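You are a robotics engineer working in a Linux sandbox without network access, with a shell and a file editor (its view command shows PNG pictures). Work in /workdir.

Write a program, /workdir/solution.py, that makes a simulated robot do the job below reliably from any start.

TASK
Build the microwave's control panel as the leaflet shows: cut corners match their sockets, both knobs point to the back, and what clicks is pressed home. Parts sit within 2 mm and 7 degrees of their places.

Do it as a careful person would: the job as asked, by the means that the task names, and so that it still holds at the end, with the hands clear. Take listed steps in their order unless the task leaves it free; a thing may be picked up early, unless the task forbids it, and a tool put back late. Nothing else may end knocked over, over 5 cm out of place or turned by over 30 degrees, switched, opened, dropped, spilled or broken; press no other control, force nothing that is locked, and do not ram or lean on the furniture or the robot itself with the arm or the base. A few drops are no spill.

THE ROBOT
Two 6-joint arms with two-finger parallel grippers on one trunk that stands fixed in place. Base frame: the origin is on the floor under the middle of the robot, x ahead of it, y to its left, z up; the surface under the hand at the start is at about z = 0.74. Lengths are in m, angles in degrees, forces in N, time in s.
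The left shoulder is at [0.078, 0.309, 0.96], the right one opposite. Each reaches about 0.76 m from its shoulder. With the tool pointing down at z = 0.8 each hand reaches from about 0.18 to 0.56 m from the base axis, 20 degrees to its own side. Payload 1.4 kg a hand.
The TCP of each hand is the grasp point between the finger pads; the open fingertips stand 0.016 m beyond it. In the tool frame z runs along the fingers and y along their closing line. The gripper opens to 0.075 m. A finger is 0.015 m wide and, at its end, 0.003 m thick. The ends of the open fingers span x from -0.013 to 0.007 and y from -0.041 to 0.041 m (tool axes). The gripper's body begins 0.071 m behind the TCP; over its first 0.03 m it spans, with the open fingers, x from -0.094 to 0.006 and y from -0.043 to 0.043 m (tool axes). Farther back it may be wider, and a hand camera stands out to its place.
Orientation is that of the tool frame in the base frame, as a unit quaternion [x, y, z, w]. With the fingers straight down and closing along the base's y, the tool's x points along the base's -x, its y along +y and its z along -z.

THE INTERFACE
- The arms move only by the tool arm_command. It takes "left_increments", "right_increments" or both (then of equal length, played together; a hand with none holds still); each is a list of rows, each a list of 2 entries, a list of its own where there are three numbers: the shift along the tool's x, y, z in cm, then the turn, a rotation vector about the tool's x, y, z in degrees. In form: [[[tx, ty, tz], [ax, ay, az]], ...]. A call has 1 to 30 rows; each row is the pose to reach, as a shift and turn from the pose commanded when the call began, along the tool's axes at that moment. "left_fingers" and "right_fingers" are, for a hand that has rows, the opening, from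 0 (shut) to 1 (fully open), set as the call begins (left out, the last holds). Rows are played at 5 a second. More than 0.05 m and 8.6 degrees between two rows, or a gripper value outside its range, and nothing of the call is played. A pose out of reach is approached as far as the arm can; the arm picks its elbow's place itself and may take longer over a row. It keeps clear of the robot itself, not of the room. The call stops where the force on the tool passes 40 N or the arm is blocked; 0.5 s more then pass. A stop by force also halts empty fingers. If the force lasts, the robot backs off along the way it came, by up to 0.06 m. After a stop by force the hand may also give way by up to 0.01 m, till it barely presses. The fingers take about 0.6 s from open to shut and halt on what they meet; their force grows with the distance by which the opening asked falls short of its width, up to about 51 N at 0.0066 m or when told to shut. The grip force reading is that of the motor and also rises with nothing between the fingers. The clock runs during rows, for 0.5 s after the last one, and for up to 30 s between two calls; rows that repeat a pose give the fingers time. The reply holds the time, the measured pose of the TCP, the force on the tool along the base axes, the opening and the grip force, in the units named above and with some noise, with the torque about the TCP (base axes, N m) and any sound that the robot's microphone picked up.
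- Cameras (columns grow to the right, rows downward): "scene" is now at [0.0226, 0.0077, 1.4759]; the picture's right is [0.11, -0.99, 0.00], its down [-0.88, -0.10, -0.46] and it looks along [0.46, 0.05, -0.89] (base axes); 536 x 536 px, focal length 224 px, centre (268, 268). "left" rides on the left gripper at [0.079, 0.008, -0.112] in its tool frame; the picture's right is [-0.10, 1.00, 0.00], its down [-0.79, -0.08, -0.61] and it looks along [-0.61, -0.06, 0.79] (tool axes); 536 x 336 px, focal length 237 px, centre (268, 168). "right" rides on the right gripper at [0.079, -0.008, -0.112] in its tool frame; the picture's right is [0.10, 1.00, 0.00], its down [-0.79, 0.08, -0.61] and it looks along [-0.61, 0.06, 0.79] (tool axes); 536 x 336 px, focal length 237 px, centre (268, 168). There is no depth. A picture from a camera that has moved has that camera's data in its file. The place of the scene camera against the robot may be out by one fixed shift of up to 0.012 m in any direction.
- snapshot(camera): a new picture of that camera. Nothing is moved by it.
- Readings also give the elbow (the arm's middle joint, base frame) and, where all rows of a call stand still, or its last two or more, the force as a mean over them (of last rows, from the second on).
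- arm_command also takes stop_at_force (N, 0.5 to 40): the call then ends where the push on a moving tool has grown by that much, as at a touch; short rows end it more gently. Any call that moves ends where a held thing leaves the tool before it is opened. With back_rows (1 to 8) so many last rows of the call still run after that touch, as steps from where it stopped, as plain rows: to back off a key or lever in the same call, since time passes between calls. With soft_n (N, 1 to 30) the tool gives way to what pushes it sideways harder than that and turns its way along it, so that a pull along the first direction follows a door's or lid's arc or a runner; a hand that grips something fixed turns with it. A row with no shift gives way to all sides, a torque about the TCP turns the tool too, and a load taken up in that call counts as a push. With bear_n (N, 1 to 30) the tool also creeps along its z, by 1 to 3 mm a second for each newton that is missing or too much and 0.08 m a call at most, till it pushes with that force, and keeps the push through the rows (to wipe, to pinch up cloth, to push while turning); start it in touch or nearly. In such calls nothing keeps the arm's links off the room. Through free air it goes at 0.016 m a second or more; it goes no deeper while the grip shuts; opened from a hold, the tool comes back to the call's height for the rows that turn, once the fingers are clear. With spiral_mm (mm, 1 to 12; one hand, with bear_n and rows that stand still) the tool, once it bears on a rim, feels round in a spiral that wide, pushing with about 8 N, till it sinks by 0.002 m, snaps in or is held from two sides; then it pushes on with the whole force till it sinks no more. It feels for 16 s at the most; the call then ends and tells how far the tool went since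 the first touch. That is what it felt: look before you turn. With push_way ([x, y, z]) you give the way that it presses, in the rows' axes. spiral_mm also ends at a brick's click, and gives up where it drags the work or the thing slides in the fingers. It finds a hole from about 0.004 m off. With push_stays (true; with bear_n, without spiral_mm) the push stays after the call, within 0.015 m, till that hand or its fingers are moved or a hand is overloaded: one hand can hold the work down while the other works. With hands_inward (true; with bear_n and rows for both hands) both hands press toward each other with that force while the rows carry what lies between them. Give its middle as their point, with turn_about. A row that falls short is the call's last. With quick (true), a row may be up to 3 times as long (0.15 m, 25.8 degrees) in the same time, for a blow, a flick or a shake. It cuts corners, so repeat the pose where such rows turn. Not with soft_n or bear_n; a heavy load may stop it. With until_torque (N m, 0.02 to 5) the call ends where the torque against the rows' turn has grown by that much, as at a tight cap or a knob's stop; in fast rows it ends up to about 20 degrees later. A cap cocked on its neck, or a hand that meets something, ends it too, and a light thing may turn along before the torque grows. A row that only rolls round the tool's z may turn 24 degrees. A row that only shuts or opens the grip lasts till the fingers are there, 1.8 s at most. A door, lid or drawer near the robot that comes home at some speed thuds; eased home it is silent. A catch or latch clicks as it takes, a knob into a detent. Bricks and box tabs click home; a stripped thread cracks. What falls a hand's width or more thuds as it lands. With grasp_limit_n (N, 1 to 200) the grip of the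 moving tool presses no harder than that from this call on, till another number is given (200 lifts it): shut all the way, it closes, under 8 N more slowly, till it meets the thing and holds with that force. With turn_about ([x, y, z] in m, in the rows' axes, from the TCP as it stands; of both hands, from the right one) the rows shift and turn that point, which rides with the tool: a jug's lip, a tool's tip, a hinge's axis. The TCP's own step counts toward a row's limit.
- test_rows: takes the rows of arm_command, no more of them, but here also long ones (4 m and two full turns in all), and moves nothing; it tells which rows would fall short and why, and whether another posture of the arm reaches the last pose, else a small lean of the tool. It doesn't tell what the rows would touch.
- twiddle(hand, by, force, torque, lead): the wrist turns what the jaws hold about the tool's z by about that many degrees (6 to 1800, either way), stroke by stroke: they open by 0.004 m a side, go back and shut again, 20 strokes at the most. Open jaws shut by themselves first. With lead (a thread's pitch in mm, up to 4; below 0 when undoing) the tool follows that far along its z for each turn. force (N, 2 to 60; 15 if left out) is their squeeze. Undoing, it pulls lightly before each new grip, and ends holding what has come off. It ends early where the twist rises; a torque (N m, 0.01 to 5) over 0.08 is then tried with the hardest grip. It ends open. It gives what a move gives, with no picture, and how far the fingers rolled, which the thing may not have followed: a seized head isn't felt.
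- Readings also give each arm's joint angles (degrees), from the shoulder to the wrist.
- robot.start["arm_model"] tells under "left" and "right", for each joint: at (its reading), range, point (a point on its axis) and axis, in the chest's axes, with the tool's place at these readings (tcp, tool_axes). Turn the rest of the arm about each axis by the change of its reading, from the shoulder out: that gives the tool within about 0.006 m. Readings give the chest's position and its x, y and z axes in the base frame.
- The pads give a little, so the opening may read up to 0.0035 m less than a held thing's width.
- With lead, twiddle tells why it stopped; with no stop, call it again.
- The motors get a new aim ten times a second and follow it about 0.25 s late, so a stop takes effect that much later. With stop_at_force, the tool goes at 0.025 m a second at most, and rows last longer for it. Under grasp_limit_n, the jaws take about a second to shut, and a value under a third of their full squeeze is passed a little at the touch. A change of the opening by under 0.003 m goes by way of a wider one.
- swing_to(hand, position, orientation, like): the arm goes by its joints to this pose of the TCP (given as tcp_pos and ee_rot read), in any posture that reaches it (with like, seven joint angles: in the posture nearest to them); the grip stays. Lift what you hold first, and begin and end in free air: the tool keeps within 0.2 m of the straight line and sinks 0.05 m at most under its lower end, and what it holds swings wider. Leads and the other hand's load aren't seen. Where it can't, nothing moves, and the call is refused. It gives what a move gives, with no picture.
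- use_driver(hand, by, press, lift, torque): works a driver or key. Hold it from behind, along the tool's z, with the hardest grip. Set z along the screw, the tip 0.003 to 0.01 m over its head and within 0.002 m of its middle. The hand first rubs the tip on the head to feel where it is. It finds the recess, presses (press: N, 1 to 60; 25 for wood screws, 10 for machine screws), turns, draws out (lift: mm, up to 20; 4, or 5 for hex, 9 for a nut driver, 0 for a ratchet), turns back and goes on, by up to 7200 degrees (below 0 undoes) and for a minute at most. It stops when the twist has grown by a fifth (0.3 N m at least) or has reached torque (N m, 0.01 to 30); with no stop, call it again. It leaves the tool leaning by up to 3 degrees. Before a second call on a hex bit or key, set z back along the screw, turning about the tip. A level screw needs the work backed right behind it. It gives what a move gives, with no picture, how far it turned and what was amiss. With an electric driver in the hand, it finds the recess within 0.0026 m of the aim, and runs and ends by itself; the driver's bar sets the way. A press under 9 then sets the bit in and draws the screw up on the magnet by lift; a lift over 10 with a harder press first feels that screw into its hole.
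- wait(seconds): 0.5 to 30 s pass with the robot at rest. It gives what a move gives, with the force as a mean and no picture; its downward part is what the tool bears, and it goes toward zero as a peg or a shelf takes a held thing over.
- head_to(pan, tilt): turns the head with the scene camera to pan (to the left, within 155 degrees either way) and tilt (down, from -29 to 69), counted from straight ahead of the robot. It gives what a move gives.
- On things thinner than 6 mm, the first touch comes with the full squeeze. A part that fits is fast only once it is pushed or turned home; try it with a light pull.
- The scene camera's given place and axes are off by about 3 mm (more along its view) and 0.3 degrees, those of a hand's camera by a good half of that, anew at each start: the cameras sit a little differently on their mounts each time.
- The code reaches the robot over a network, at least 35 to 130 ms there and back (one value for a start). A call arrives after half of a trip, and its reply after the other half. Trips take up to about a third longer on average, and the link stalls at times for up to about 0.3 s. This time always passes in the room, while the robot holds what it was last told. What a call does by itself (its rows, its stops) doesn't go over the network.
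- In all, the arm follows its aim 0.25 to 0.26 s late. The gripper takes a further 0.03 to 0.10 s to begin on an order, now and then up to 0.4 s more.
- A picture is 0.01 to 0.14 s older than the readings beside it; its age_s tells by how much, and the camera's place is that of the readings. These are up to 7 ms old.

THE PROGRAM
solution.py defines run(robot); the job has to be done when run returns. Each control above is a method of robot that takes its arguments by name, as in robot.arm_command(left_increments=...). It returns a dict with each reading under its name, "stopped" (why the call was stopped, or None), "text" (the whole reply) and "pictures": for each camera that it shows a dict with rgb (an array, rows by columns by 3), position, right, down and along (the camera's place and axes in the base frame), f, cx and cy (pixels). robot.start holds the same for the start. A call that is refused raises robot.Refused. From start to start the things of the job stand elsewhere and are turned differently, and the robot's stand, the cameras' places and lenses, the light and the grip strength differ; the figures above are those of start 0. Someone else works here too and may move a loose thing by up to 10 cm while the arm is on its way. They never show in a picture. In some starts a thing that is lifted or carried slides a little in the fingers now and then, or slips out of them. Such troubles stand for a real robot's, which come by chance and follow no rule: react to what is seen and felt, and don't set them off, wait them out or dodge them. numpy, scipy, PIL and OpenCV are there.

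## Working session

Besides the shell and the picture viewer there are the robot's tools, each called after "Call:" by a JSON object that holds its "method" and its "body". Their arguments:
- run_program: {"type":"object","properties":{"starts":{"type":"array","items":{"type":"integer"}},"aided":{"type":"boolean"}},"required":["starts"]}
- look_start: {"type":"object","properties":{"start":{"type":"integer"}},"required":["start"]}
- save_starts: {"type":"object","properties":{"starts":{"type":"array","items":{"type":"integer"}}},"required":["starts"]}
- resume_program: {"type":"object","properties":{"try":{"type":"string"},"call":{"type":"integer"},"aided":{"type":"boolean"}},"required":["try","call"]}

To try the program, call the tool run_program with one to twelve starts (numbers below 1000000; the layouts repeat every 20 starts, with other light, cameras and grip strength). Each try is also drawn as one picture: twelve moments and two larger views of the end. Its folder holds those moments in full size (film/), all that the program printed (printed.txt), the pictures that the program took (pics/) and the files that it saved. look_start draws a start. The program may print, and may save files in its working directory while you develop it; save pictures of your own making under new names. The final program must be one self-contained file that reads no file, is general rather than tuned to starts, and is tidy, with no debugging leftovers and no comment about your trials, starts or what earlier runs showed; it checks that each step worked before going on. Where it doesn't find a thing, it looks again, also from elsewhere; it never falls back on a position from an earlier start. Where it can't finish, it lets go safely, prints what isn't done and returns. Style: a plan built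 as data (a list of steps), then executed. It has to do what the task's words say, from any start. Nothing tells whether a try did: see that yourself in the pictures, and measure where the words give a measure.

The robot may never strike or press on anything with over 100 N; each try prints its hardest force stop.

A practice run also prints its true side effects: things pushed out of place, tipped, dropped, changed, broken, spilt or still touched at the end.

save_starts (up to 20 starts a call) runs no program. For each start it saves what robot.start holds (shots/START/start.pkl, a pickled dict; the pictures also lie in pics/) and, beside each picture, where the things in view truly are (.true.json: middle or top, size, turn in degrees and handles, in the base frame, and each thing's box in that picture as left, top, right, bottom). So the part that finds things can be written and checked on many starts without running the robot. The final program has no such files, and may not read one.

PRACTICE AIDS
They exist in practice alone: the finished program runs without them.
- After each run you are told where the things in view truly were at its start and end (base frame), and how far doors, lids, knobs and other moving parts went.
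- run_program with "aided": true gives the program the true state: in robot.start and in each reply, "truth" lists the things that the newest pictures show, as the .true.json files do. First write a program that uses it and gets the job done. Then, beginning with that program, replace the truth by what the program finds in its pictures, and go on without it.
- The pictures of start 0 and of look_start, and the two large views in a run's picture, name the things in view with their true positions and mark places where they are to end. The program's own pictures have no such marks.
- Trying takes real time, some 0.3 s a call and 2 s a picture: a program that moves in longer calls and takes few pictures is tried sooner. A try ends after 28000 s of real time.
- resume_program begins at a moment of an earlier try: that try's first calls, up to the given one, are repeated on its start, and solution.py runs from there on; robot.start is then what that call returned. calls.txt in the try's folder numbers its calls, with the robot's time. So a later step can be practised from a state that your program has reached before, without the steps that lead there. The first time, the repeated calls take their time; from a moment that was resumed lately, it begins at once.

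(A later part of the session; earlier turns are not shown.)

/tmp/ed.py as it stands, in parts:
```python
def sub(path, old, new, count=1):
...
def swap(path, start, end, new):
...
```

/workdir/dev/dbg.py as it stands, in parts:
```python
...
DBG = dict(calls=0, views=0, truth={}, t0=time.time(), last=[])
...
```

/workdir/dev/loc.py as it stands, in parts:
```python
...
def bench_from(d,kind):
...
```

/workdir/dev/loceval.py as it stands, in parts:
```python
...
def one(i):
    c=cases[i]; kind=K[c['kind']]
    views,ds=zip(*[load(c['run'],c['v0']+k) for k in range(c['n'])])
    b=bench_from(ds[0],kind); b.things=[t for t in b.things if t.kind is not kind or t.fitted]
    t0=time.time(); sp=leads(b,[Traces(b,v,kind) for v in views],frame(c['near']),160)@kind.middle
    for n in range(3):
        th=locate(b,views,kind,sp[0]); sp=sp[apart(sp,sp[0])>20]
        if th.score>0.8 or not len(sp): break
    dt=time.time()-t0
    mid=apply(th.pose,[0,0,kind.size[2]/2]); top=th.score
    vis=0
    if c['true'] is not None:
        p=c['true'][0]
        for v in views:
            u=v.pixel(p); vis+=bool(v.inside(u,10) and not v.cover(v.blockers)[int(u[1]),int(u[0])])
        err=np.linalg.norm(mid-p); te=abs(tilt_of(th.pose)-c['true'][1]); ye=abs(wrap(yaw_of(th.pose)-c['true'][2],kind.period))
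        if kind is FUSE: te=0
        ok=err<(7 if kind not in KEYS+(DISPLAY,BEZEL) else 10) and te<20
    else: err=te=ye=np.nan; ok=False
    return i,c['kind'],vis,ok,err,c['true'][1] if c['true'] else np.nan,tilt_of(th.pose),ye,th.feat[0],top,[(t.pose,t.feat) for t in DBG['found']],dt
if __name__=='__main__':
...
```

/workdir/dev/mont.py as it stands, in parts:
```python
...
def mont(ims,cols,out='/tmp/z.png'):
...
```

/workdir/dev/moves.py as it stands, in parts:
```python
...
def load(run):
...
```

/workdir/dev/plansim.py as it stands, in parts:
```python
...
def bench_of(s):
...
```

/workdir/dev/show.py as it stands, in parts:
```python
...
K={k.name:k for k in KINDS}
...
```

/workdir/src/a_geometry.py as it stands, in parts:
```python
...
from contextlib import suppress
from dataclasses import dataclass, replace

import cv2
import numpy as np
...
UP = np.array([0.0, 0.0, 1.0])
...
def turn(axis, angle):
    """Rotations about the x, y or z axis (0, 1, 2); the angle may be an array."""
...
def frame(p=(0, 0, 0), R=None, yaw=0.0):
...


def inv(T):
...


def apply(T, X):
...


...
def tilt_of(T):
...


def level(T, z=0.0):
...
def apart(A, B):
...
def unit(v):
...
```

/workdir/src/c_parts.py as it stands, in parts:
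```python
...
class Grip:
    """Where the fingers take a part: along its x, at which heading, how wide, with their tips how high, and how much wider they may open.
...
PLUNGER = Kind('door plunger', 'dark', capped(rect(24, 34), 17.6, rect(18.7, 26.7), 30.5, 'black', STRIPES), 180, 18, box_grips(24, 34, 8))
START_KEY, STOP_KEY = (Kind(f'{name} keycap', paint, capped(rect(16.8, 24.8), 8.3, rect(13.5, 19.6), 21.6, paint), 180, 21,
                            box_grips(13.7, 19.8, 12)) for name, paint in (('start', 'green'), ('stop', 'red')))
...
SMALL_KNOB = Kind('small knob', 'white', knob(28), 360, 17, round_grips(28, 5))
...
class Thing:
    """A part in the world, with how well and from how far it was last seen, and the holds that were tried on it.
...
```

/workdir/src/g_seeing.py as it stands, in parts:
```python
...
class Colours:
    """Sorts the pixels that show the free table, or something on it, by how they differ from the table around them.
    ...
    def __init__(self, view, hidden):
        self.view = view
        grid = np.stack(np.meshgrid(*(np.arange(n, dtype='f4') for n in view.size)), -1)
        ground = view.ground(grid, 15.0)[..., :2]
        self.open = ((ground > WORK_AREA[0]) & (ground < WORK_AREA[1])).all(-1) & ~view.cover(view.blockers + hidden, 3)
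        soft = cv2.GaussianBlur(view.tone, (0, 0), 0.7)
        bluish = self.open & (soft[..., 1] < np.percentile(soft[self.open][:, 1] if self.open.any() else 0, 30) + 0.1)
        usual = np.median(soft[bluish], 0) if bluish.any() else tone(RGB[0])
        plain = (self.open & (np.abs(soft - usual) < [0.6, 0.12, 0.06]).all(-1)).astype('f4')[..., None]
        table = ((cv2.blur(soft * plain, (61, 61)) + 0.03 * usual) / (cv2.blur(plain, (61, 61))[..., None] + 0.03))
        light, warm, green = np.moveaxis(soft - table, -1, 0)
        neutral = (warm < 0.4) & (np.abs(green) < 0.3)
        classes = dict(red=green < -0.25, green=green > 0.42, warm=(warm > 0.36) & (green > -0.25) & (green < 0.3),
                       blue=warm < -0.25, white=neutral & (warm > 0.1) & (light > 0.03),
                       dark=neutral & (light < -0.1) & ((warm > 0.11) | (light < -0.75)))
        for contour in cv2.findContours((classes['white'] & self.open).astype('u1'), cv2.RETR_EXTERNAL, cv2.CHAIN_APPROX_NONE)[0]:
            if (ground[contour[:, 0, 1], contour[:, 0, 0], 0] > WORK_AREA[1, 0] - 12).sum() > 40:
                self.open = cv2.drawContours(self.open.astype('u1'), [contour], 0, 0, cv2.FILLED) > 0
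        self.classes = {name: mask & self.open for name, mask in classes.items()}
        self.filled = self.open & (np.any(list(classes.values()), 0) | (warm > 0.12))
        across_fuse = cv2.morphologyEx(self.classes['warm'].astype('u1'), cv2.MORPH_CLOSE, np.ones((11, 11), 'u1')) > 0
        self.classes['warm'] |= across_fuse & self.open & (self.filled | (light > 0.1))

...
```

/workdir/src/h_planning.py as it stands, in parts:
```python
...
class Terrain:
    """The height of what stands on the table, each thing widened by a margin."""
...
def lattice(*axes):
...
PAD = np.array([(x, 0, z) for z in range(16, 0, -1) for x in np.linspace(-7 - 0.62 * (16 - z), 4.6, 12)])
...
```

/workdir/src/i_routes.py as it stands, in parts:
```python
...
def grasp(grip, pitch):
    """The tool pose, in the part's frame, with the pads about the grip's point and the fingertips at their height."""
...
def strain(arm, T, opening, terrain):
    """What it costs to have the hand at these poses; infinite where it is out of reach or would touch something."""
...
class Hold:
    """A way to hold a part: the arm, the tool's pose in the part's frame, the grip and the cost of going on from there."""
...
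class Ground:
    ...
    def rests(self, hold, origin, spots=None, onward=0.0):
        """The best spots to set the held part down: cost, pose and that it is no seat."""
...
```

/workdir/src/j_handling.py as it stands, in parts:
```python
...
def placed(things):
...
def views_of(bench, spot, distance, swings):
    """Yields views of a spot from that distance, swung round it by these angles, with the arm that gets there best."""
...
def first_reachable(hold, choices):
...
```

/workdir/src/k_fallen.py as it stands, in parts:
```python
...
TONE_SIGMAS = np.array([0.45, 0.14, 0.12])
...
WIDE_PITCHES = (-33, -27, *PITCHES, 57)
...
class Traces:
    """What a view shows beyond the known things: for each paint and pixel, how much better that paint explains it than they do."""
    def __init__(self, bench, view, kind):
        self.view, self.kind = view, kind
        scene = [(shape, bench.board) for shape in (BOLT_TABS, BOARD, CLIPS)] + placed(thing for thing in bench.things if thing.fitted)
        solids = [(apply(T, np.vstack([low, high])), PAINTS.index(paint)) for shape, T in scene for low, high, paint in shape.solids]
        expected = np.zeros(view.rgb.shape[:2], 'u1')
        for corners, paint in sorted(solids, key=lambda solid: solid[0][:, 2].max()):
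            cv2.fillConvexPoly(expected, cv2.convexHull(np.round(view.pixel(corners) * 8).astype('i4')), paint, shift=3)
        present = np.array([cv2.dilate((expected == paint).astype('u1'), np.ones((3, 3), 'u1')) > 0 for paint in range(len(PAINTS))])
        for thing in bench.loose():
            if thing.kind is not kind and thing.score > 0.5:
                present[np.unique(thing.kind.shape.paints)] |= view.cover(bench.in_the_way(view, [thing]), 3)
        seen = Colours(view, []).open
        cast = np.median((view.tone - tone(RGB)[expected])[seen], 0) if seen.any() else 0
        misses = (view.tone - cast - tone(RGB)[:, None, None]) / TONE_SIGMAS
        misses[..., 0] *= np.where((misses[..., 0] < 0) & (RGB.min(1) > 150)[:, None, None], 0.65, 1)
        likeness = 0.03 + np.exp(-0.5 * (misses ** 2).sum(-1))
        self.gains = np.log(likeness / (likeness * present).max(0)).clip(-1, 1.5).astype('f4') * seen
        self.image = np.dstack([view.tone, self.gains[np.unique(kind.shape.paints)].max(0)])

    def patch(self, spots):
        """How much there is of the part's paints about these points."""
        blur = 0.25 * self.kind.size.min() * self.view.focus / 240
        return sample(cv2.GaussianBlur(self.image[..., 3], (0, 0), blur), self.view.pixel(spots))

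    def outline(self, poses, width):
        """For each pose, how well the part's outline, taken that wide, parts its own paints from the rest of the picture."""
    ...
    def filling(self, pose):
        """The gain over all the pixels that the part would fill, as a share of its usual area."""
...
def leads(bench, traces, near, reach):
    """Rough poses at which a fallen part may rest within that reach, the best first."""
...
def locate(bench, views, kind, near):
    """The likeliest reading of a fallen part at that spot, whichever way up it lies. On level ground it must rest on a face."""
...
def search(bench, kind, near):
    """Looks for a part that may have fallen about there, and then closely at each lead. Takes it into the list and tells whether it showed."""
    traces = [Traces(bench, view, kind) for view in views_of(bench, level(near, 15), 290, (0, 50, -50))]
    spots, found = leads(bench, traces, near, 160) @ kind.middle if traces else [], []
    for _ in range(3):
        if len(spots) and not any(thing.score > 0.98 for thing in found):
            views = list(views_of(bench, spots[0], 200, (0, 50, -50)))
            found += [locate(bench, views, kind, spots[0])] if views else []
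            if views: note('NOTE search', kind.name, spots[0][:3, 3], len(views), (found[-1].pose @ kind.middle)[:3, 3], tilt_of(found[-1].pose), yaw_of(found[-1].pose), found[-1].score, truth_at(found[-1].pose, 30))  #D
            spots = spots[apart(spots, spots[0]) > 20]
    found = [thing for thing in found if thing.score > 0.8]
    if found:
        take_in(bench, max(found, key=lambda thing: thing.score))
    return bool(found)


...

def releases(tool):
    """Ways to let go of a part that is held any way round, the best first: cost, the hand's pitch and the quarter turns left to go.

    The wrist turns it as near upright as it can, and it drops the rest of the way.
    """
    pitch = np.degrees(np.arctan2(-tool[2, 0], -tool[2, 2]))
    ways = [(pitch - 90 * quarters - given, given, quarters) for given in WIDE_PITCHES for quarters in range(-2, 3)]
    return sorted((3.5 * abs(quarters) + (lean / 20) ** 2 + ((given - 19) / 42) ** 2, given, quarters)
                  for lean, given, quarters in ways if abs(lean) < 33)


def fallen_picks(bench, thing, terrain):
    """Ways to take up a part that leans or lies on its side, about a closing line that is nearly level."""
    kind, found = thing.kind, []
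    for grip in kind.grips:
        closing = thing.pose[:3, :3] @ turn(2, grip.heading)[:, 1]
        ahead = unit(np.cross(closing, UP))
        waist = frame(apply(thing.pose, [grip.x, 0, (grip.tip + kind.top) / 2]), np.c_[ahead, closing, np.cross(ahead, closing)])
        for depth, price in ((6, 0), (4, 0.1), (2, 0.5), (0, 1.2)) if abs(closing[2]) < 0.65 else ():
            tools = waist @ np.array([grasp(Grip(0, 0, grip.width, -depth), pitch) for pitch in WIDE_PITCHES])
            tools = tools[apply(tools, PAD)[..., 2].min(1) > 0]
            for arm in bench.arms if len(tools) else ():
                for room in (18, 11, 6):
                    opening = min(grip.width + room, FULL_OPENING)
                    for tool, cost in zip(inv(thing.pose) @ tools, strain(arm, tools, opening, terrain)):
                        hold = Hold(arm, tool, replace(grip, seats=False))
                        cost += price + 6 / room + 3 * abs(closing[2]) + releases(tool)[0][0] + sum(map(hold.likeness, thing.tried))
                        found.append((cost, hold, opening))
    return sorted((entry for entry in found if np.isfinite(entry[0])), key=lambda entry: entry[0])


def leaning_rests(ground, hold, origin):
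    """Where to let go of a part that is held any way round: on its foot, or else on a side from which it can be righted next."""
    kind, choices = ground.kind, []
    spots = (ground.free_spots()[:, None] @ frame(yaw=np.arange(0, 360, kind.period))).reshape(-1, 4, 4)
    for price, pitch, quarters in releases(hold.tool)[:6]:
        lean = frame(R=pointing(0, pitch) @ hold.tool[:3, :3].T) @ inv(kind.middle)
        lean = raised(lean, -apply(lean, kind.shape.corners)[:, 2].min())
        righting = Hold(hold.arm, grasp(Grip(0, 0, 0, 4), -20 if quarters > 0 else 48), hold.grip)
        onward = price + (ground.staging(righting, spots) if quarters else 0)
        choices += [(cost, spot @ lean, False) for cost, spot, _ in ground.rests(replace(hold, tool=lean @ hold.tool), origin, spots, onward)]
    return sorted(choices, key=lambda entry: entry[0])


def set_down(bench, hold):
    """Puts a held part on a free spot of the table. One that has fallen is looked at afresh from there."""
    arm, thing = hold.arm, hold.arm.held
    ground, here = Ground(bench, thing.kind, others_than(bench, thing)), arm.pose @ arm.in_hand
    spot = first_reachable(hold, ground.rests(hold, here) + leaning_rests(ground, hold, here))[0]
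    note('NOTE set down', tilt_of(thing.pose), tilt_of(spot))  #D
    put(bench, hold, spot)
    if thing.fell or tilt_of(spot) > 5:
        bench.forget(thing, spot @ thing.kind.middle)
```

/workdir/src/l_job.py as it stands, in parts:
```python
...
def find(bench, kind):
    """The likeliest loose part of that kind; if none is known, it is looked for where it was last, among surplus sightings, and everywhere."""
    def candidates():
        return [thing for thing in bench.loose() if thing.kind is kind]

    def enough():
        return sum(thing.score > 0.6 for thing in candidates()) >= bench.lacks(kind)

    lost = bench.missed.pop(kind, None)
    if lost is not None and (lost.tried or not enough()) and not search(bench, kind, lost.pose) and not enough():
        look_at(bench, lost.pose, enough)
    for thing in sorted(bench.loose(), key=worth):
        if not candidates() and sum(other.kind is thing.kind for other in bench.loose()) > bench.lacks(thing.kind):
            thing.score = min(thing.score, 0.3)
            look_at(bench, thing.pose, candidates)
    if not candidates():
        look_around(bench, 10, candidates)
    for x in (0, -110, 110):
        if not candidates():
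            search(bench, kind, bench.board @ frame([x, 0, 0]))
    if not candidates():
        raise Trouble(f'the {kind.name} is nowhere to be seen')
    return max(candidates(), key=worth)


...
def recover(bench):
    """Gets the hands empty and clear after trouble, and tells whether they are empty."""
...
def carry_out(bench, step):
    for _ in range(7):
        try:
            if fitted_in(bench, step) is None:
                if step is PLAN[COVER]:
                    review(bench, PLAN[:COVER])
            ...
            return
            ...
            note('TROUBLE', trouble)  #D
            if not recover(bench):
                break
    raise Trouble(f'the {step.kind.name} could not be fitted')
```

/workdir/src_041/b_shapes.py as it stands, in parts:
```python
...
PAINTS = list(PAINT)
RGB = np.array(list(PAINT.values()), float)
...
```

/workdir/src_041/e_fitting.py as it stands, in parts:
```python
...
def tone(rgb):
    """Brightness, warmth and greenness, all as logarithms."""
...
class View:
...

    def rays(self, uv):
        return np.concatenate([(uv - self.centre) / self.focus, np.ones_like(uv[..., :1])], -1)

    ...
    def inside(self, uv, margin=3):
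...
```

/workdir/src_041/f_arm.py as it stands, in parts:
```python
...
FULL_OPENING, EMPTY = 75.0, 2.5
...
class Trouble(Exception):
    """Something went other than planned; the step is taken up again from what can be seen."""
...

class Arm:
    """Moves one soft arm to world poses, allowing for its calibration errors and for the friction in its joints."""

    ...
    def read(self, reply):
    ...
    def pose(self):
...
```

```bash
cd /workdir && grep -n -B7 -m1 "was stopped" runs/044_start108/log.txt | cut -c1-330; grep -B4 "was stopped" runs/044_start104/log.txt | cut -c1-260 | sed -n '1,6p;25,30p'; python3 dev/show.py 044_start108 1 all 100 101 
```

```text
242-c356 v99   track [0.10 0.23 0.18 0.04 -0.01 0.29] 0.74 z 12.50 tool [0.14 0.02 -0.48 0.10 -0.20 0.09]
243-c357 v99   gripped 49.30 53.40
244-c358 v100   in hand [-0.08 0.34 0.15 -0.23 0.16 0.03] 0.77 opening 49.30
245-c360 v101   in hand [0.02 -0.34 0.08 -0.42 0.10 -0.02] 0.81 opening 49.30
246-c361 v101 NOTE set down 89.83 0.00
247-c361 v101 PUT [410.00 240.00] -60.00
248-c363 v101 TEXT [stopped in row 25 (left hand): the force on the tool passed its limit at 40 N (the readings are from after the stop); the commanded pose is now the measured one]
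249:c363 v101 PRINT Taking up the display module again: the left arm was stopped: stopped in row 25 (left hand): the force on the tool passed its limit at 40 N (the readings are from after the stop); the commanded pose is now the measured one.
c728 v193 PUT [450.00 -240.00] 150.00
c732 v193 anchor right 30 0 0.73 772 [-1.95 -0.32 1.23 0.20 0.19 0.10]
c732 v194   in hand [0.02 0.02 0.05 0.21 -0.05 0.05] 0.78 opening 23.00
c733 v194 TEXT [stopped in row 4 (right hand): the force on the tool passed its limit at 44 N (the readings are from after the stop); the commanded pose is now the measured one]
c733 v194 PRINT Taking up the door plunger again: the right arm was stopped: stopped in row 4 (right hand): the force on the tool passed its limit at 44 N (the readings are from after the stop); the commanded pose is now the measured one.
c733 v194 TROUBLE the right arm was stopped: stopped in row 4 (right hand): the force on the tool passed its limit at 44 N (the readings are from after the stop); the commanded pose is now the measured one
c753 v195 TROUBLE in recovery: the right arm was stopped: stopped in row 8 (right hand): the force on the tool passed its limit at 43 N (the readings are from after the stop); the commanded pose is now the measured one
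c756 v195 NOTE realigned [-0.03 0.11 0.04 -0.38 0.13 -0.21]
c757 v195 NOTE set down 91.49 0.00
c757 v195 PUT [450.00 -240.00] 60.00
c759 v195 TEXT [stopped in row 7 (right hand): the force on the tool passed its limit at 40 N (the readings are from after the stop); the commanded pose is now the measured one]
c759 v195 PRINT While freeing the right hand: the right arm was stopped: stopped in row 7 (right hand): the force on the tool passed its limit at 40 N (the readings are from after the stop); the commanded pose is now the measured one.
```

View /tmp/z.png

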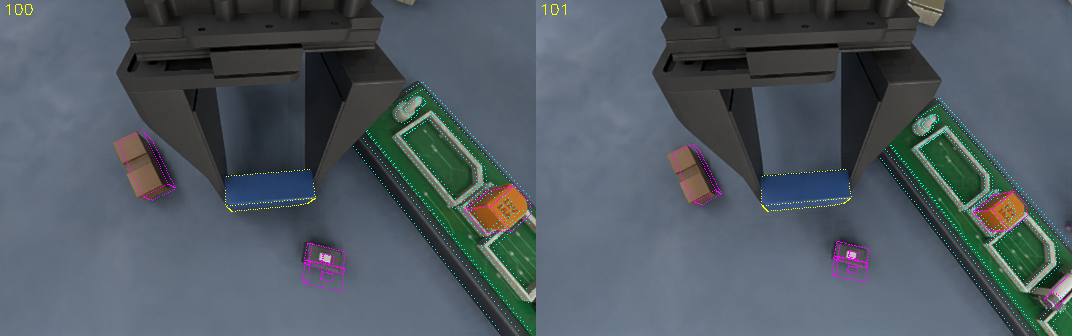

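```bash
cd /workdir && python3 dev/show.py 044_start106 1 all 330r 339r 341r && cp /tmp/z.png /tmp/a.png; python3 dev/show.py 044_start110 1 all 333r 161 164 && cp /tmp/z.png /tmp/b.png;  python3 dev/show.py 044_start109 1 all 154 155 156 && python3 -c "
import cv2,numpy as np
cv2.imwrite('/tmp/z.png',np.vstack([cv2.imread(f) for f in ('/tmp/a.png','/tmp/b.png','/tmp/z.png')]))"; grep "NOTE search" runs/044_start106/log.txt | sed -n '9,11p' | cut -c1-200
```

```text
c1172 v311 NOTE search bezel [436.49 294.80 3.61] 3 [435.94 294.77 3.99] 0.67 -59.79 1.22 [[ bezel [439.00 276.00 746.00] [740.00 751.00] -62.00 0]]
c1276 v335 NOTE search small knob [509.64 5.12 50.49] 3 [506.60 4.28 47.56] 170.29 150.02 0.52 [[keycap [505.00 6.00 777.00] [766.00 788.00] 90.00 0] [keycap [505.00 -18.00 777.00] [766.00 788.00] 90.
c1288 v338 NOTE search small knob [500.08 225.17 45.50] 3 [504.47 221.07 52.55] 54.81 131.88 0.38 [[module [505.00 194.00 765.00] [756.00 774.00] -89.00 0] [ bezel [505.00 194.00 783.00] [777.00 788.0
```

View /tmp/z.png

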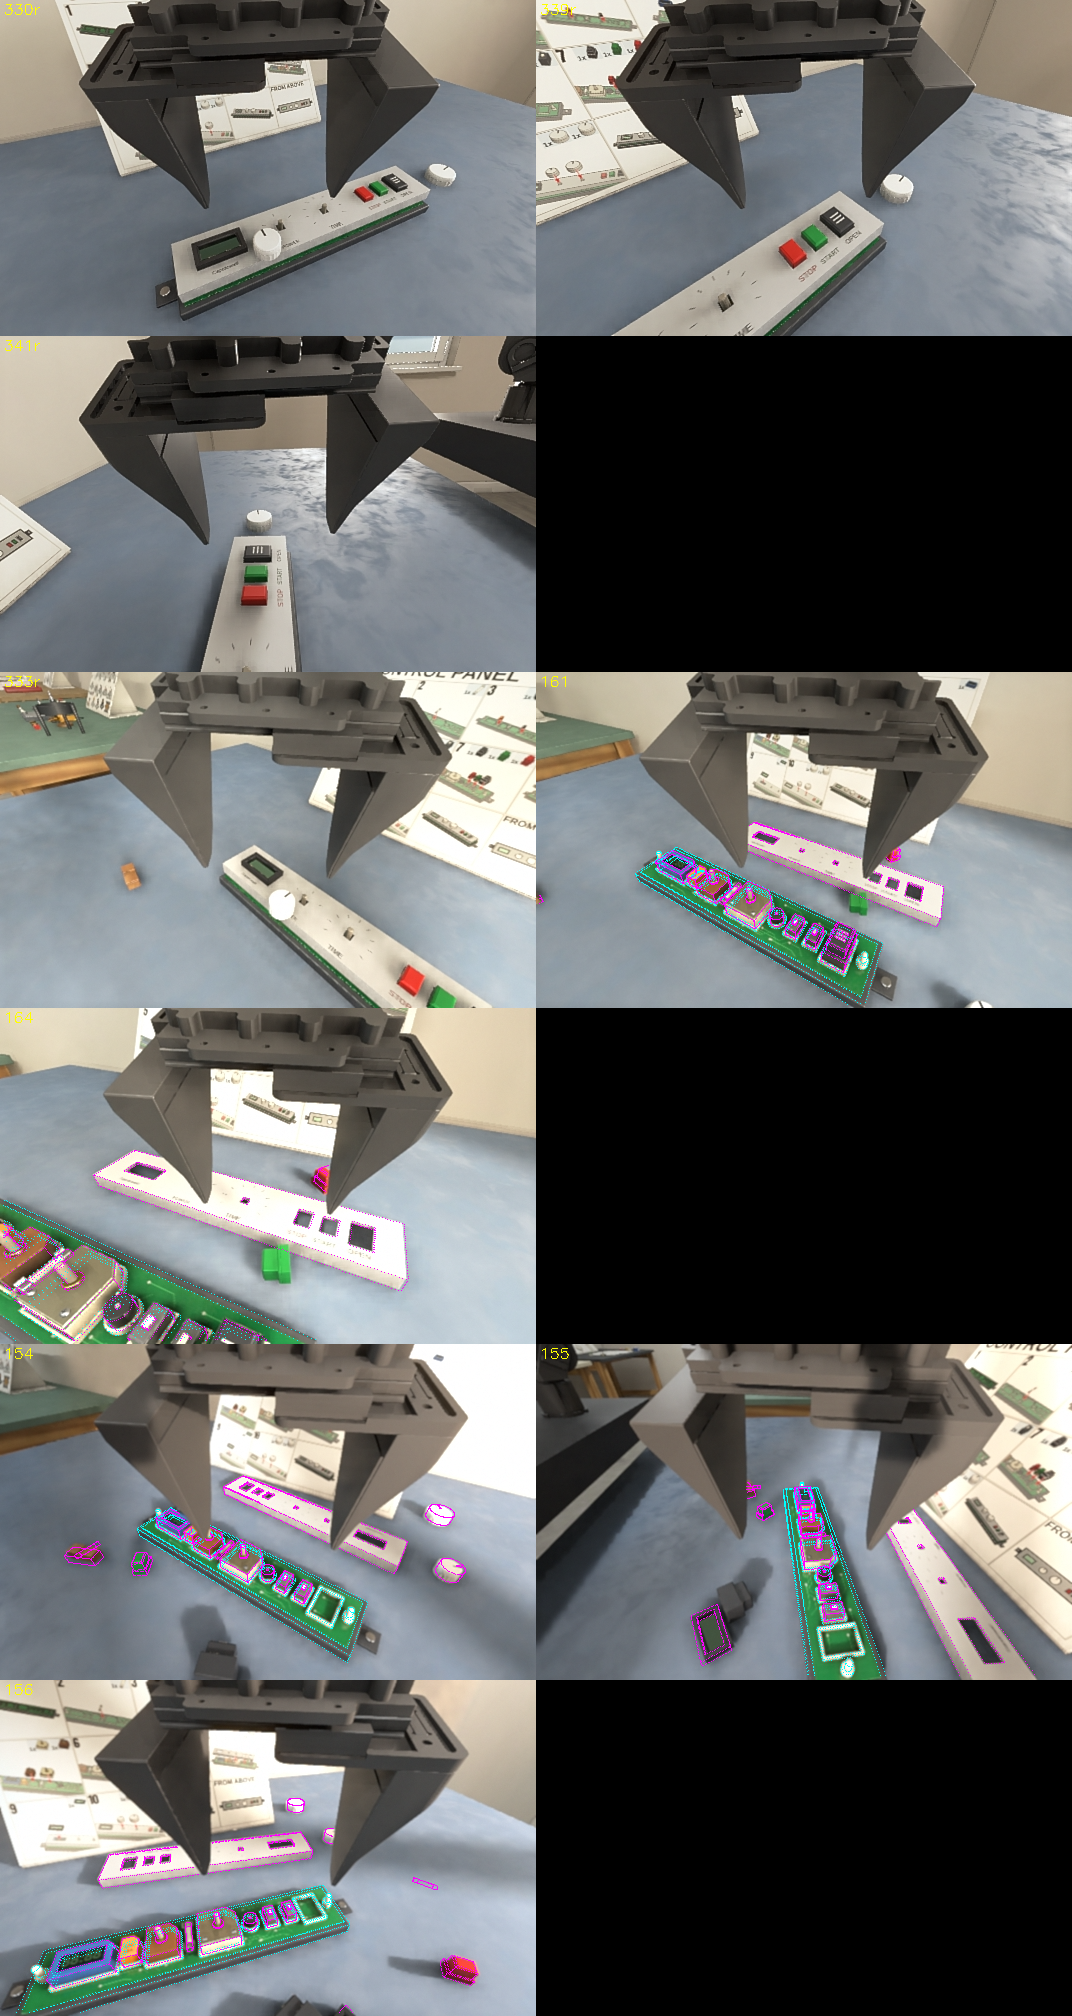

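```bash
cd /workdir && head -30 dev/plansim.py; grep "NOTE search" runs/044_start110/log.txt | sed -n '4p;11,12p' | cut -c1-200; ls runs/040_start110/ck* | head -2
```

```text
import sys,pickle,json,glob,time
sys.path.insert(0,'/workdir')
from solution import *
class R: pass
NAMES={'power selector':SELECTOR,'clockwork timer':TIMER,'stop keycap':STOP_KEY,'start keycap':START_KEY,'door plunger':PLUNGER,'display module':DISPLAY,'relay':RELAY,'buzzer':BUZZER,'line fuse':FUSE,'microswitch':SWITCH,'fascia':FASCIA,'display bezel':BEZEL,'small knob':SMALL_KNOB,'large knob':LARGE_KNOB,'grooved block':BLOCK}
def layout(s):
    d={}
    for f in glob.glob(f'/workdir/shots/{s}/pics/*.true.json'):
        j=json.load(open(f))
        for t in j.get('things',[]): d[(t['name'],round(t['centre'][0],2),round(t['centre'][1],2))]=t
    return list(d.values())
def bench_of(s):
    r=R(); r.start=pickle.load(open(f'/workdir/shots/{s}/start.pkl','rb'))
    b=Bench(r); p=r.start['pictures']['scene']
    v=View(p,frame(1000*np.array(p['position'])-[0,0,740],np.c_[p['right'],p['down'],p['along']]))
    g=np.argwhere(v.tone[...,2]>0.3)[:,::-1]; P=v.ground(g,16)[:,:2]; P=P[(P[:,0]>440)&(P[:,0]<610)&(abs(P[:,1])<320)]
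    m=np.median(P,0); P=P[(abs(P-m)<[40,190]).all(1)]; m=(np.percentile(P,2,axis=0)+np.percentile(P,98,axis=0))/2
    b.board=frame([*m,BOARD_TOP],yaw=-90)
    b.things=[Thing(NAMES[t['name']],frame([t['centre'][0]*1000,t['centre'][1]*1000,12*(t['name']=='line fuse')],yaw=t['yaw'])) for t in layout(s) if t['name'] in NAMES]
    return b

if __name__=='__main__':
    os.chdir('/tmp'); seed=int(sys.argv[1])
    for s in map(int,sys.argv[2:]):
        b=bench_of(s); out=[]; t0=time.time(); rng=np.random.default_rng(seed*100+s)
        for a in b.arms: a.errors[:6]=rng.normal(0,2,6)*(seed>0)
        for step in PLAN:
            kind=step.kind; seats=step.seats(b.board)
            th=next((t for t in b.loose() if t.kind is kind),None)
            if th is None:
c666 v166 NOTE search start keycap [581.62 -172.94 10.41] 3 [582.08 -173.29 9.38] 96.12 118.84 1.08 []
c927 v227 NOTE search stop keycap [412.39 -121.24 8.72] 3 [411.75 -121.67 9.78] 0.78 -90.23 1.14 [[keycap [408.00 -102.00 751.00] [740.00 762.00] 93.00 0]]
c1007 v248 NOTE search start keycap [584.58 -157.34 9.53] 3 [584.98 -157.83 8.89] 95.11 -60.74 1.04 []
runs/040_start110/ck0141.pk
runs/040_start110/ck0223.pk
```

```bash
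cd /workdir && cat > /tmp/t1.py <<'EOF'
import sys,os; sys.path[:0]=['/workdir','/workdir/dev']
os.chdir('/tmp')
from loc import *
from plansim import bench_of
b=bench_of(10); v,d=load('044_start110',166)
b.board=d['board']; b.things=[Thing(K[k],T,0.8,300,f) for k,T,f in d['things']]
views=[load('044_start110',n)[0] for n in (164,165,166)]
th=locate(b,views,START_KEY,frame([582,-173,10])); print(th.pose.round(2))
for t in b.things: print(t.kind.name,t.pose[:2,3].round(),t.fitted,round(t.score,2))
for name,others in (('fixed',[t for t in b.things if t.fitted]),('none',[])):
    w=fallen_picks(b,th,Terrain(b.board if others else None,placed(others),0.5)); print(name,len(w),[(round(c,1),h.arm.side) for c,h,o in w[:3]])
EOF
python3 /tmp/t1.py
```

```text
[[  -0.05    0.95   -0.31  584.99]
 [   0.1     0.31    0.95 -182.22]
 [   0.99    0.02   -0.11   10.42]
 [   0.      0.      0.      1.  ]]
selector [515.  -1.] True 0.8
grooved block [406. 219.] False 0.8
fuse [514. -27.] True 0.8
buzzer [510. -95.] True 0.8
relay [517.  29.] True 0.8
timer [512. -59.] True 0.8
bezel [ 299. -363.] False 0.8
door plunger [ 506. -171.] True 0.8
fascia [ 635. -109.] False 0.8
microswitch [ 509. -119.] True 0.8
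large knob [ 430. -301.] False 0.8
microswitch [ 508. -143.] True 0.8
stop keycap [ 708. -195.] False 0.8
display module [519.  69.] True 0.8
fixed 0 []
none 0 []
```

```bash
cd /workdir && python3 - <<'EOF'
import sys,re; sys.path.insert(0,'/workdir/dev')
from ed import *
swap('k_fallen.py','def releases(','def leaning_rests(','''def releases(tool):
    """Ways to let go of a part that is held any way round, the best first: cost, the hand's pitch and the quarter turns left to go.

    The wrist turns it as near upright as it can, and it drops the rest of the way.
    """
    ways = []
    for quarters in range(-2, 3):
        needed = np.degrees(np.arctan2(-tool[2, 0], -tool[2, 2])) - 90 * quarters
        ways += [(3.5 * abs(quarters) + abs(needed - pitch) / 15 + ((pitch - 19) / 42) ** 2, pitch, quarters)
                 for pitch in {*WIDE_PITCHES, np.clip(needed, WIDE_PITCHES[0], WIDE_PITCHES[-1])} if abs(needed - pitch) < 33]
    return sorted(ways)


def fallen_picks(bench, thing, terrain):
    """Ways to take up a part that leans or lies on its side, about a closing line that is nearly level."""
    kind, found = thing.kind, []
    for grip, skew in product(kind.grips, (0, -16, 16, -32, 32)):
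        closing = turn(2, skew) @ thing.pose[:3, :3] @ turn(2, grip.heading)[:, 1]
        if abs(closing[2]) > 0.65:
            continue
        ahead = unit(np.cross(closing, UP))
        waist = frame(apply(thing.pose, [grip.x, 0, (grip.tip + kind.top) / 2]), np.c_[ahead, closing, np.cross(ahead, closing)])
        for depth, arm, room in product((6, 4, 2, 0), bench.arms, (18, 11, 6)):
            tools = waist @ np.array([grasp(Grip(0, 0, grip.width, -depth), pitch) for pitch in WIDE_PITCHES])
            opening = min(grip.width + room + 0.3 * abs(skew), FULL_OPENING)
            costs = strain(arm, tools, opening, terrain) + np.where(apply(tools, PAD)[..., 2].min(1) > 0, 0, np.inf)
            costs += ((6 - depth) / 5.5) ** 2 + 6 / room + 3 * abs(closing[2]) + abs(skew / 9) ** 1.3
            for tool, cost in zip(inv(thing.pose) @ tools[np.isfinite(costs)], costs[np.isfinite(costs)]):
                hold = Hold(arm, tool, replace(grip, seats=False))
                found.append((cost + releases(tool)[0][0] + sum(map(hold.likeness, thing.tried)), hold, opening))
    return sorted(found, key=lambda entry: entry[0])


''')
sub('a_geometry.py','from dataclasses import dataclass, replace\n','from dataclasses import dataclass, replace\nfrom itertools import product\n')
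sub('k_fallen.py','first_reachable(hold, ground.rests(hold, here) + leaning_rests(ground, hold, here))','first_reachable(hold, leaning_rests(ground, hold, here))')
sub('k_fallen.py','''        seen = Colours(view, []).open
        cast = np.median((view.tone - tone(RGB)[expected])[seen], 0) if seen.any() else 0
        misses = (view.tone - cast - tone(RGB)[:, None, None]) / TONE_SIGMAS
        misses[..., 0] *= np.where((misses[..., 0] < 0) & (RGB.min(1) > 150)[:, None, None], 0.65, 1)
        likeness = 0.03 + np.exp(-0.5 * (misses ** 2).sum(-1))
''','''        seen = Colours(view, []).open & view.inside(view.grid(), 0)
        likeness = self.likeness(np.where(seen, expected, -1))
''')
sub('k_fallen.py','''    def patch(self, spots):''','''    def likeness(self, expected):
        """How like each paint each pixel is. A pale paint may lie in shade; what is brighter than most of the fascia is not the fascia."""
        tones, fascia = self.view.tone, PAINTS.index('fascia')
        cast = np.median((tones - tone(RGB)[expected])[expected >= 0], 0) if expected.max() >= 0 else 0
        misses = (tones - cast - tone(RGB)[:, None, None]) / TONE_SIGMAS
        misses[..., 0] *= np.where((misses[..., 0] < 0) & (RGB.min(1) > 150)[:, None, None], 0.65, 1)
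        if (expected == fascia).sum() > 500:
            brighter = (tones[..., 0] - np.percentile(tones[expected == fascia, 0], 75)) / 0.09
            misses[fascia, ..., 0] = np.where(brighter > 0, brighter, np.minimum(misses[fascia, ..., 0], 0))
        return 0.03 + np.exp(-0.5 * (misses ** 2).sum(-1))

    def patch(self, spots):''')
sub('k_fallen.py',"expected = np.zeros(view.rgb.shape[:2], 'u1')","expected = np.zeros(view.rgb.shape[:2], 'i2')")
sub('e_fitting.py','''    def rays(self, uv):''','''    def grid(self):
        return np.stack(np.meshgrid(*(np.arange(n, dtype='f4') for n in self.size)), -1)

    def rays(self, uv):''')
sub('g_seeing.py','''        grid = np.stack(np.meshgrid(*(np.arange(n, dtype='f4') for n in view.size)), -1)
        ground = view.ground(grid, 15.0)[..., :2]''','''        ground = view.ground(view.grid(), 15.0)[..., :2]''')
EOF
./build.sh dev/x_full.py; python3 /tmp/t1.py | tail -2
cat > dev/leadt.py <<'EOF'
import sys; sys.path[:0]=['/workdir','/workdir/dev']
from loc import *
ims=[]
for run,v0,kind,near,true in [('044_start106',330,SMALL_KNOB,(505,124),(486,149)),('044_start110',333,SMALL_KNOB,(505,24),(479,35)),('044_start109',154,PLUNGER,(505,-146),(400,-84))]:
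    views,ds=zip(*[load(run,v0+k) for k in range(3)])
    b=bench_from(ds[0],kind); b.things=[t for t in b.things if t.kind is not kind or t.fitted]
    tr=[Traces(b,v,kind) for v in views]
    P=leads(b,tr,frame([*near,0]),160); sc=sum(t.outline(P,1.2) for t in tr); sp=P@kind.middle; out=[]
    for n in range(4):
        out.append((sp[0][:3,3].round(),sc[0].round(2))); k=apart(sp,sp[0])>20; sp,sc=sp[k],sc[k]
        if not len(sp): break
    th=locate(b,views,kind,frame([*true,0]))
    print(run,true,out,'\n  ',(th.pose@kind.middle)[:3,3].round(),round(tilt_of(th.pose)),round(th.score,2),np.round(th.feat,2))
    ims+=[cv2.cvtColor(np.clip(100+100*t.image[...,3],0,255).astype('u1')[::-1,::-1],cv2.COLOR_GRAY2BGR)[100:] for t in tr]
mont(ims,3)
EOF
python3 dev/leadt.py
```

```text
fixed 408 [(np.float64(5.9), 'right'), (np.float64(6.0), 'right'), (np.float64(6.1), 'right')]
none 498 [(np.float64(5.3), 'right'), (np.float64(5.4), 'right'), (np.float64(5.4), 'right')]
044_start106 (486, 149) [(array([486., 169.,  48.]), np.float64(2.15)), (array([503., 210.,  48.]), np.float64(1.26)), (array([509.,   8.,  55.]), np.float64(1.15))] 
   [486. 169.  49.] 1 1.05 [0.83 0.42 0.   1.   0.  ]
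044_start110 (479, 35) [(array([491.,  11.,  47.]), np.float64(1.78))] 
   [490.  11.  48.] 1 1.05 [0.85 0.4  0.   1.   0.  ]
044_start109 (400, -84) [(array([ 490., -149.,   26.]), np.float64(1.54)), (array([ 484., -120.,   37.]), np.float64(1.35)), (array([481., -88.,  38.]), np.float64(1.34)), (array([385., -86.,  10.]), np.float64(1.2))] 
   [386. -86.  11.] 91 0.89 [ 0.72  0.43  0.   -0.01  1.07]
```

View /tmp/z.png

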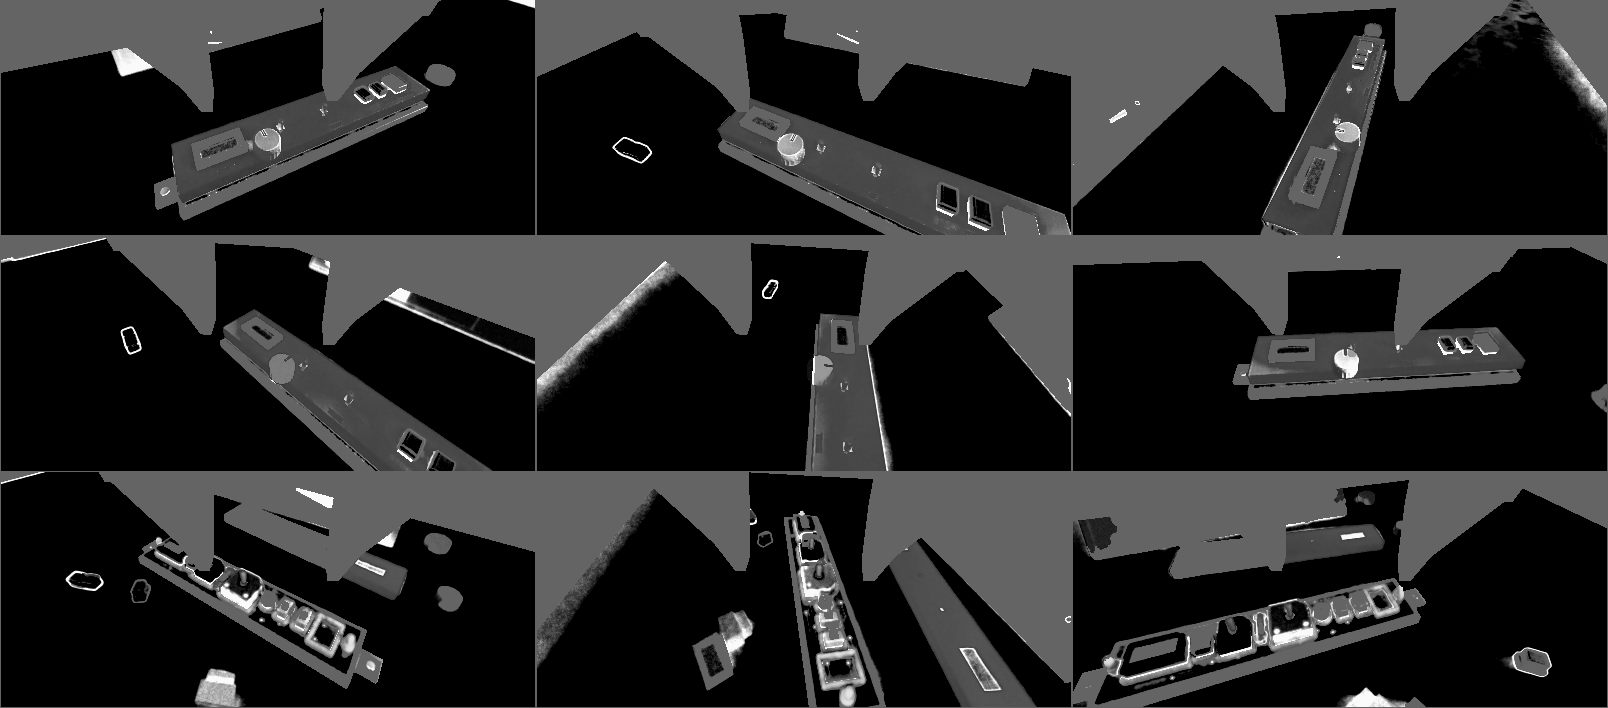

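```bash
cd /workdir && python3 - <<'EOF'
import sys,re; sys.path.insert(0,'/workdir/dev')
from ed import *
sub('k_fallen.py','''    traces = [Traces(bench, view, kind) for view in views_of(bench, level(near, 15), 290, (0, 50, -50))]
    spots, found = leads(bench, traces, near, 160) @ kind.middle if traces else [], []
    for _ in range(3):
        if len(spots) and not any(thing.score > 0.98 for thing in found):
            views = list(views_of(bench, spots[0], 200, (0, 50, -50)))
            found += [locate(bench, views, kind, spots[0])] if views else []
''','''    traces = [Traces(bench, view, kind) for view in views_of(bench, frame([-30, 0, 0]) @ level(near, 15), 290, (0, 50, -50))]
    fillings = [(np.mean([trace.filling(pose) for trace in traces]), pose) for pose in leads(bench, traces, near, 160)] if traces else []
    spots, found = [pose @ kind.middle for filling, pose in sorted(fillings, key=lambda entry: -entry[0]) if filling > 0.05], []
    for _ in range(3):
        if spots and not any(thing.score > 0.98 for thing in found):
            views = list(views_of(bench, spots[0], 200, (0, 50, -50)))
            found += [locate(bench, views, kind, spots[0])] if views else []
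''')
sub('k_fallen.py',"spots = spots[apart(spots, spots[0]) > 20]","spots = [spot for spot in spots if apart(spot, spots[0]) > 20]")
sub('l_job.py','''    for x in (0, -110, 110):
        if not candidates():
            search(bench, kind, bench.board @ frame([x, 0, 0]))
    if not candidates():
        raise Trouble(f'the {kind.name} is nowhere to be seen')
''','''    spots = [*bench.board @ frame(lattice([0, -110, 110], [0], [0])), *frame(lattice([350, 650], np.arange(-400, 401, 200), [0]), yaw=-90)]
    for spot in sorted(spots, key=lambda spot: apart(spot, bench.board if lost is None else lost.pose)):
        if not candidates():
            search(bench, kind, spot)
    if not candidates():
        raise Missing(f'the {kind.name} is nowhere to be seen')
''')
sub('f_arm.py','''class Arm:''','''class Missing(Trouble):
    """A part is not found anywhere, so there is no use in trying again."""


class Arm:''')
sub('l_job.py','''            if not recover(bench):
                break
    raise''','''            if not recover(bench) or isinstance(trouble, Missing):
                break
    raise''')
s=open('/workdir/dev/loceval.py').read()
s=s.replace("sp=leads(b,[Traces(b,v,kind) for v in views],frame(c['near']),160)@kind.middle","tr=[Traces(b,v,kind) for v in views]; P=leads(b,tr,frame(c['near']),160); F=np.array([np.mean([t.filling(p) for t in tr]) for p in P]); sp=P[np.argsort(-F)]@kind.middle; fmax=F.max()").replace("if th.score>0.8 or","if th.score>0.9 or").replace("[(t.pose,t.feat) for t in DBG['found']],dt","(n,fmax),[(t.pose,t.feat) for t in DBG['found']],dt")
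s+="    print('rank',np.bincount([r[10][0] for r in good]),'fill',np.percentile([r[10][1] for r in good],[0,5,20]).round(2),[round(r[10][1],2) for r in res if r[2]==0])\n"
open('/workdir/dev/loceval.py','w').write(s)
EOF
./build.sh dev/x_full.py;  OMP_NUM_THREADS=1 OPENBLAS_NUM_THREADS=1 nohup python3 dev/loceval.py > /tmp/le.txt 2>&1 & sleep 575; cat /tmp/le.txt
```

```text
(no output)
```

```bash
sleep 200; cat /tmp/le.txt; cd /workdir; grep -n "SEAT\|way\|MISS\|felt\|gauge\|TROUBLE" runs/044_start109/log.txt | awk '/does not go in/{print;exit} {print}' | tail -32 | cut -c1-150
```

```text
194:c257 v68    felt [1.80 0.00 -2.20] [3.59 1.47 0.11 0.34 10.33 0.04]
195:c258 v68    felt [2.60 0.00 -2.20] [3.54 2.10 0.34 0.37 10.11 0.27]
196:c259 v68    felt [0.00 0.00 -2.00] [3.33 0.61 -2.27 0.14 -0.28 0.01]
199:c260 v69   MISS True [3.59 1.63 -0.95 0.13 -0.11 0.20] []
200:c260 v69   gauge -12.52
201:c262 v69  way [0.00 1.00]
206:c265 v70   MISS True [0.67 -3.48 8.66 -10.13 -0.49 0.14] [[buzzer [501.00 -67.00 774.00] [765.00 783.00] -120.00 11]]
207:c266 v70    felt [0.00 0.00 -2.20] [1.66 -2.53 1.84 -10.91 -0.69 -0.11]
208:c267 v70    felt [0.00 1.00 -2.20] [2.70 1.83 1.53 -10.39 -0.43 -0.12]
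209:c268 v70    felt [0.00 1.80 -2.20] [3.13 3.85 -2.20 -10.19 -0.27 -0.18]
210:c269 v70    felt [0.00 2.60 -2.20] [3.45 5.13 0.23 -9.91 -0.55 -0.19]
213:c271 v71   MISS True [3.19 1.64 -0.05 -10.10 -0.27 0.13] []
214:c273 v71  way [0.71 -0.71]
219:c275 v72   MISS True [-2.10 6.60 10.82 7.35 7.55 -0.25] []
224:c277 v73   MISS True [-2.06 2.33 11.33 7.60 7.70 0.55] []
225:c278 v73    felt [0.00 0.00 -2.20] [-1.31 0.45 1.82 7.31 7.61 -0.25]
226:c279 v73    felt [0.71 -0.71 -2.20] [0.60 -0.01 2.29 7.56 7.50 -0.13]
227:c280 v73    felt [1.27 -1.27 -2.20] [2.22 -0.85 3.22 7.77 7.23 -0.08]
228:c281 v73    felt [1.84 -1.84 -2.20] [2.67 -1.21 2.04 7.32 7.03 0.13]
229:c282 v73    felt [0.00 0.00 -2.00] [2.44 1.45 -2.67 -0.09 -0.68 -0.20]
232:c283 v74   MISS True [3.31 1.78 -0.92 0.28 -0.39 -0.07] []
233:c283 v74   gauge -12.59
234:c285 v74  way [-0.71 0.71]
239:c287 v75   MISS True [1.82 -1.60 9.04 -7.51 -7.14 1.23] [[buzzer [502.00 -67.00 773.00] [765.00 782.00] -121.00 11]]
240:c288 v75    felt [0.00 0.00 -2.20] [3.24 -1.57 3.15 -7.64 -7.99 -0.20]
241:c289 v75    felt [-0.71 0.71 -2.20] [2.18 2.35 1.59 -7.20 -7.72 -0.26]
242:c290 v75    felt [-1.27 1.27 -2.20] [1.49 2.61 1.59 -7.22 -7.79 -0.36]
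243:c291 v75    felt [-1.84 1.84 -2.20] [0.56 2.80 0.89 -7.05 -7.74 -0.34]
244:c292 v75    felt [0.00 0.00 -2.00] [3.62 0.77 -2.12 0.58 -0.19 -0.51]
247:c293 v76   MISS True [3.13 1.71 -1.14 0.67 -0.21 -0.45] []
248:c293 v76   gauge -13.14
250:c295 v76 TROUBLE the buzzer does not go in
```

```bash
cd /workdir; cat /tmp/le.txt; sed -n '163,192p' runs/044_start109/log.txt | grep -v settle | cut -c1-170; python3 dev/show.py 044_start109 3 tip 64 66 69 76
```

```text
c224 v60   poked 17 [-0.80 -0.20 -3.43]
c227 v60 anchor left 16 0 0.75 1773 [0.64 -0.18 0.09 -0.12 -0.05 0.09]
c227 v61   AFTER fuse 1 [0.03 -0.37 -0.04 0.07 0.00 -0.26] 0.83 0.83 [[e fuse [505.00 -2.00 765.00] [761.00 768.00] -90.00 3]]
c228 v61 PICK buzzer [562.50 61.53] -1.94 left cost 0.17 width 16 opening 36.00 short 0.00 tip 6.50 pitch 30.00 heading 28.07
c232 v61 anchor left 16 0 0.71 391 [0.50 -0.22 -0.85 -0.15 -0.02 -0.05]
c232 v62   recognise buzzer [2.47 1.41 -0.23 -0.01 0.02 8.40] 0.86 []
c232 v62   inspect [565.02 62.86 -0.36] 6.46 0.86 [[buzzer [575.00 66.00 747.00] [740.00 754.00] -25.00 0]]
c235 v63   track [0.16 -0.33 -0.15 -0.07 0.11 -0.06] 0.86 z -0.97 tool [-6.97 0.40 -13.88 0.15 -0.23 0.13]
c241 v64   track [0.28 -0.45 0.71 -0.05 -0.02 -0.01] 0.83 z -0.26 tool [1.84 1.56 0.69 -0.40 -0.28 0.16]
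c242 v64   gripped 14.60 52.30
c244 v65   in hand [1.05 0.85 1.13 0.11 -0.07 -0.40] 0.78 opening 14.60
c247 v66   in hand [-0.05 0.07 0.17 -0.08 0.23 -0.73] 0.73 opening 14.60
c248 v66 SEAT -90.58 pitch 30.37 heading -59.21 leeway 34.23 tip 5.34
c251 v66 anchor left 17 0 0.73 1048 [0.87 0.64 -0.22 -0.32 0.05 0.08]
c251 v67   in hand [-0.01 0.01 0.15 -0.02 0.04 0.60] 0.70 opening 14.70
c251 v67   MISS True [-2.65 0.19 20.48 0.57 0.31 0.77] []
c251 v67  way [1.00 0.00]
c254 v67 anchor left 18 0 0.70 926 [1.29 0.36 0.09 -0.32 0.05 0.11]
c254 v68   in hand [0.00 -0.03 0.01 -0.10 0.04 0.08] 0.67 opening 14.70
c254 v68   MISS True [-3.08 0.53 11.29 0.14 10.82 -0.14] []
c255 v68    felt [0.00 0.00 -2.20] [-2.53 0.78 2.12 0.30 11.02 -0.09]
```

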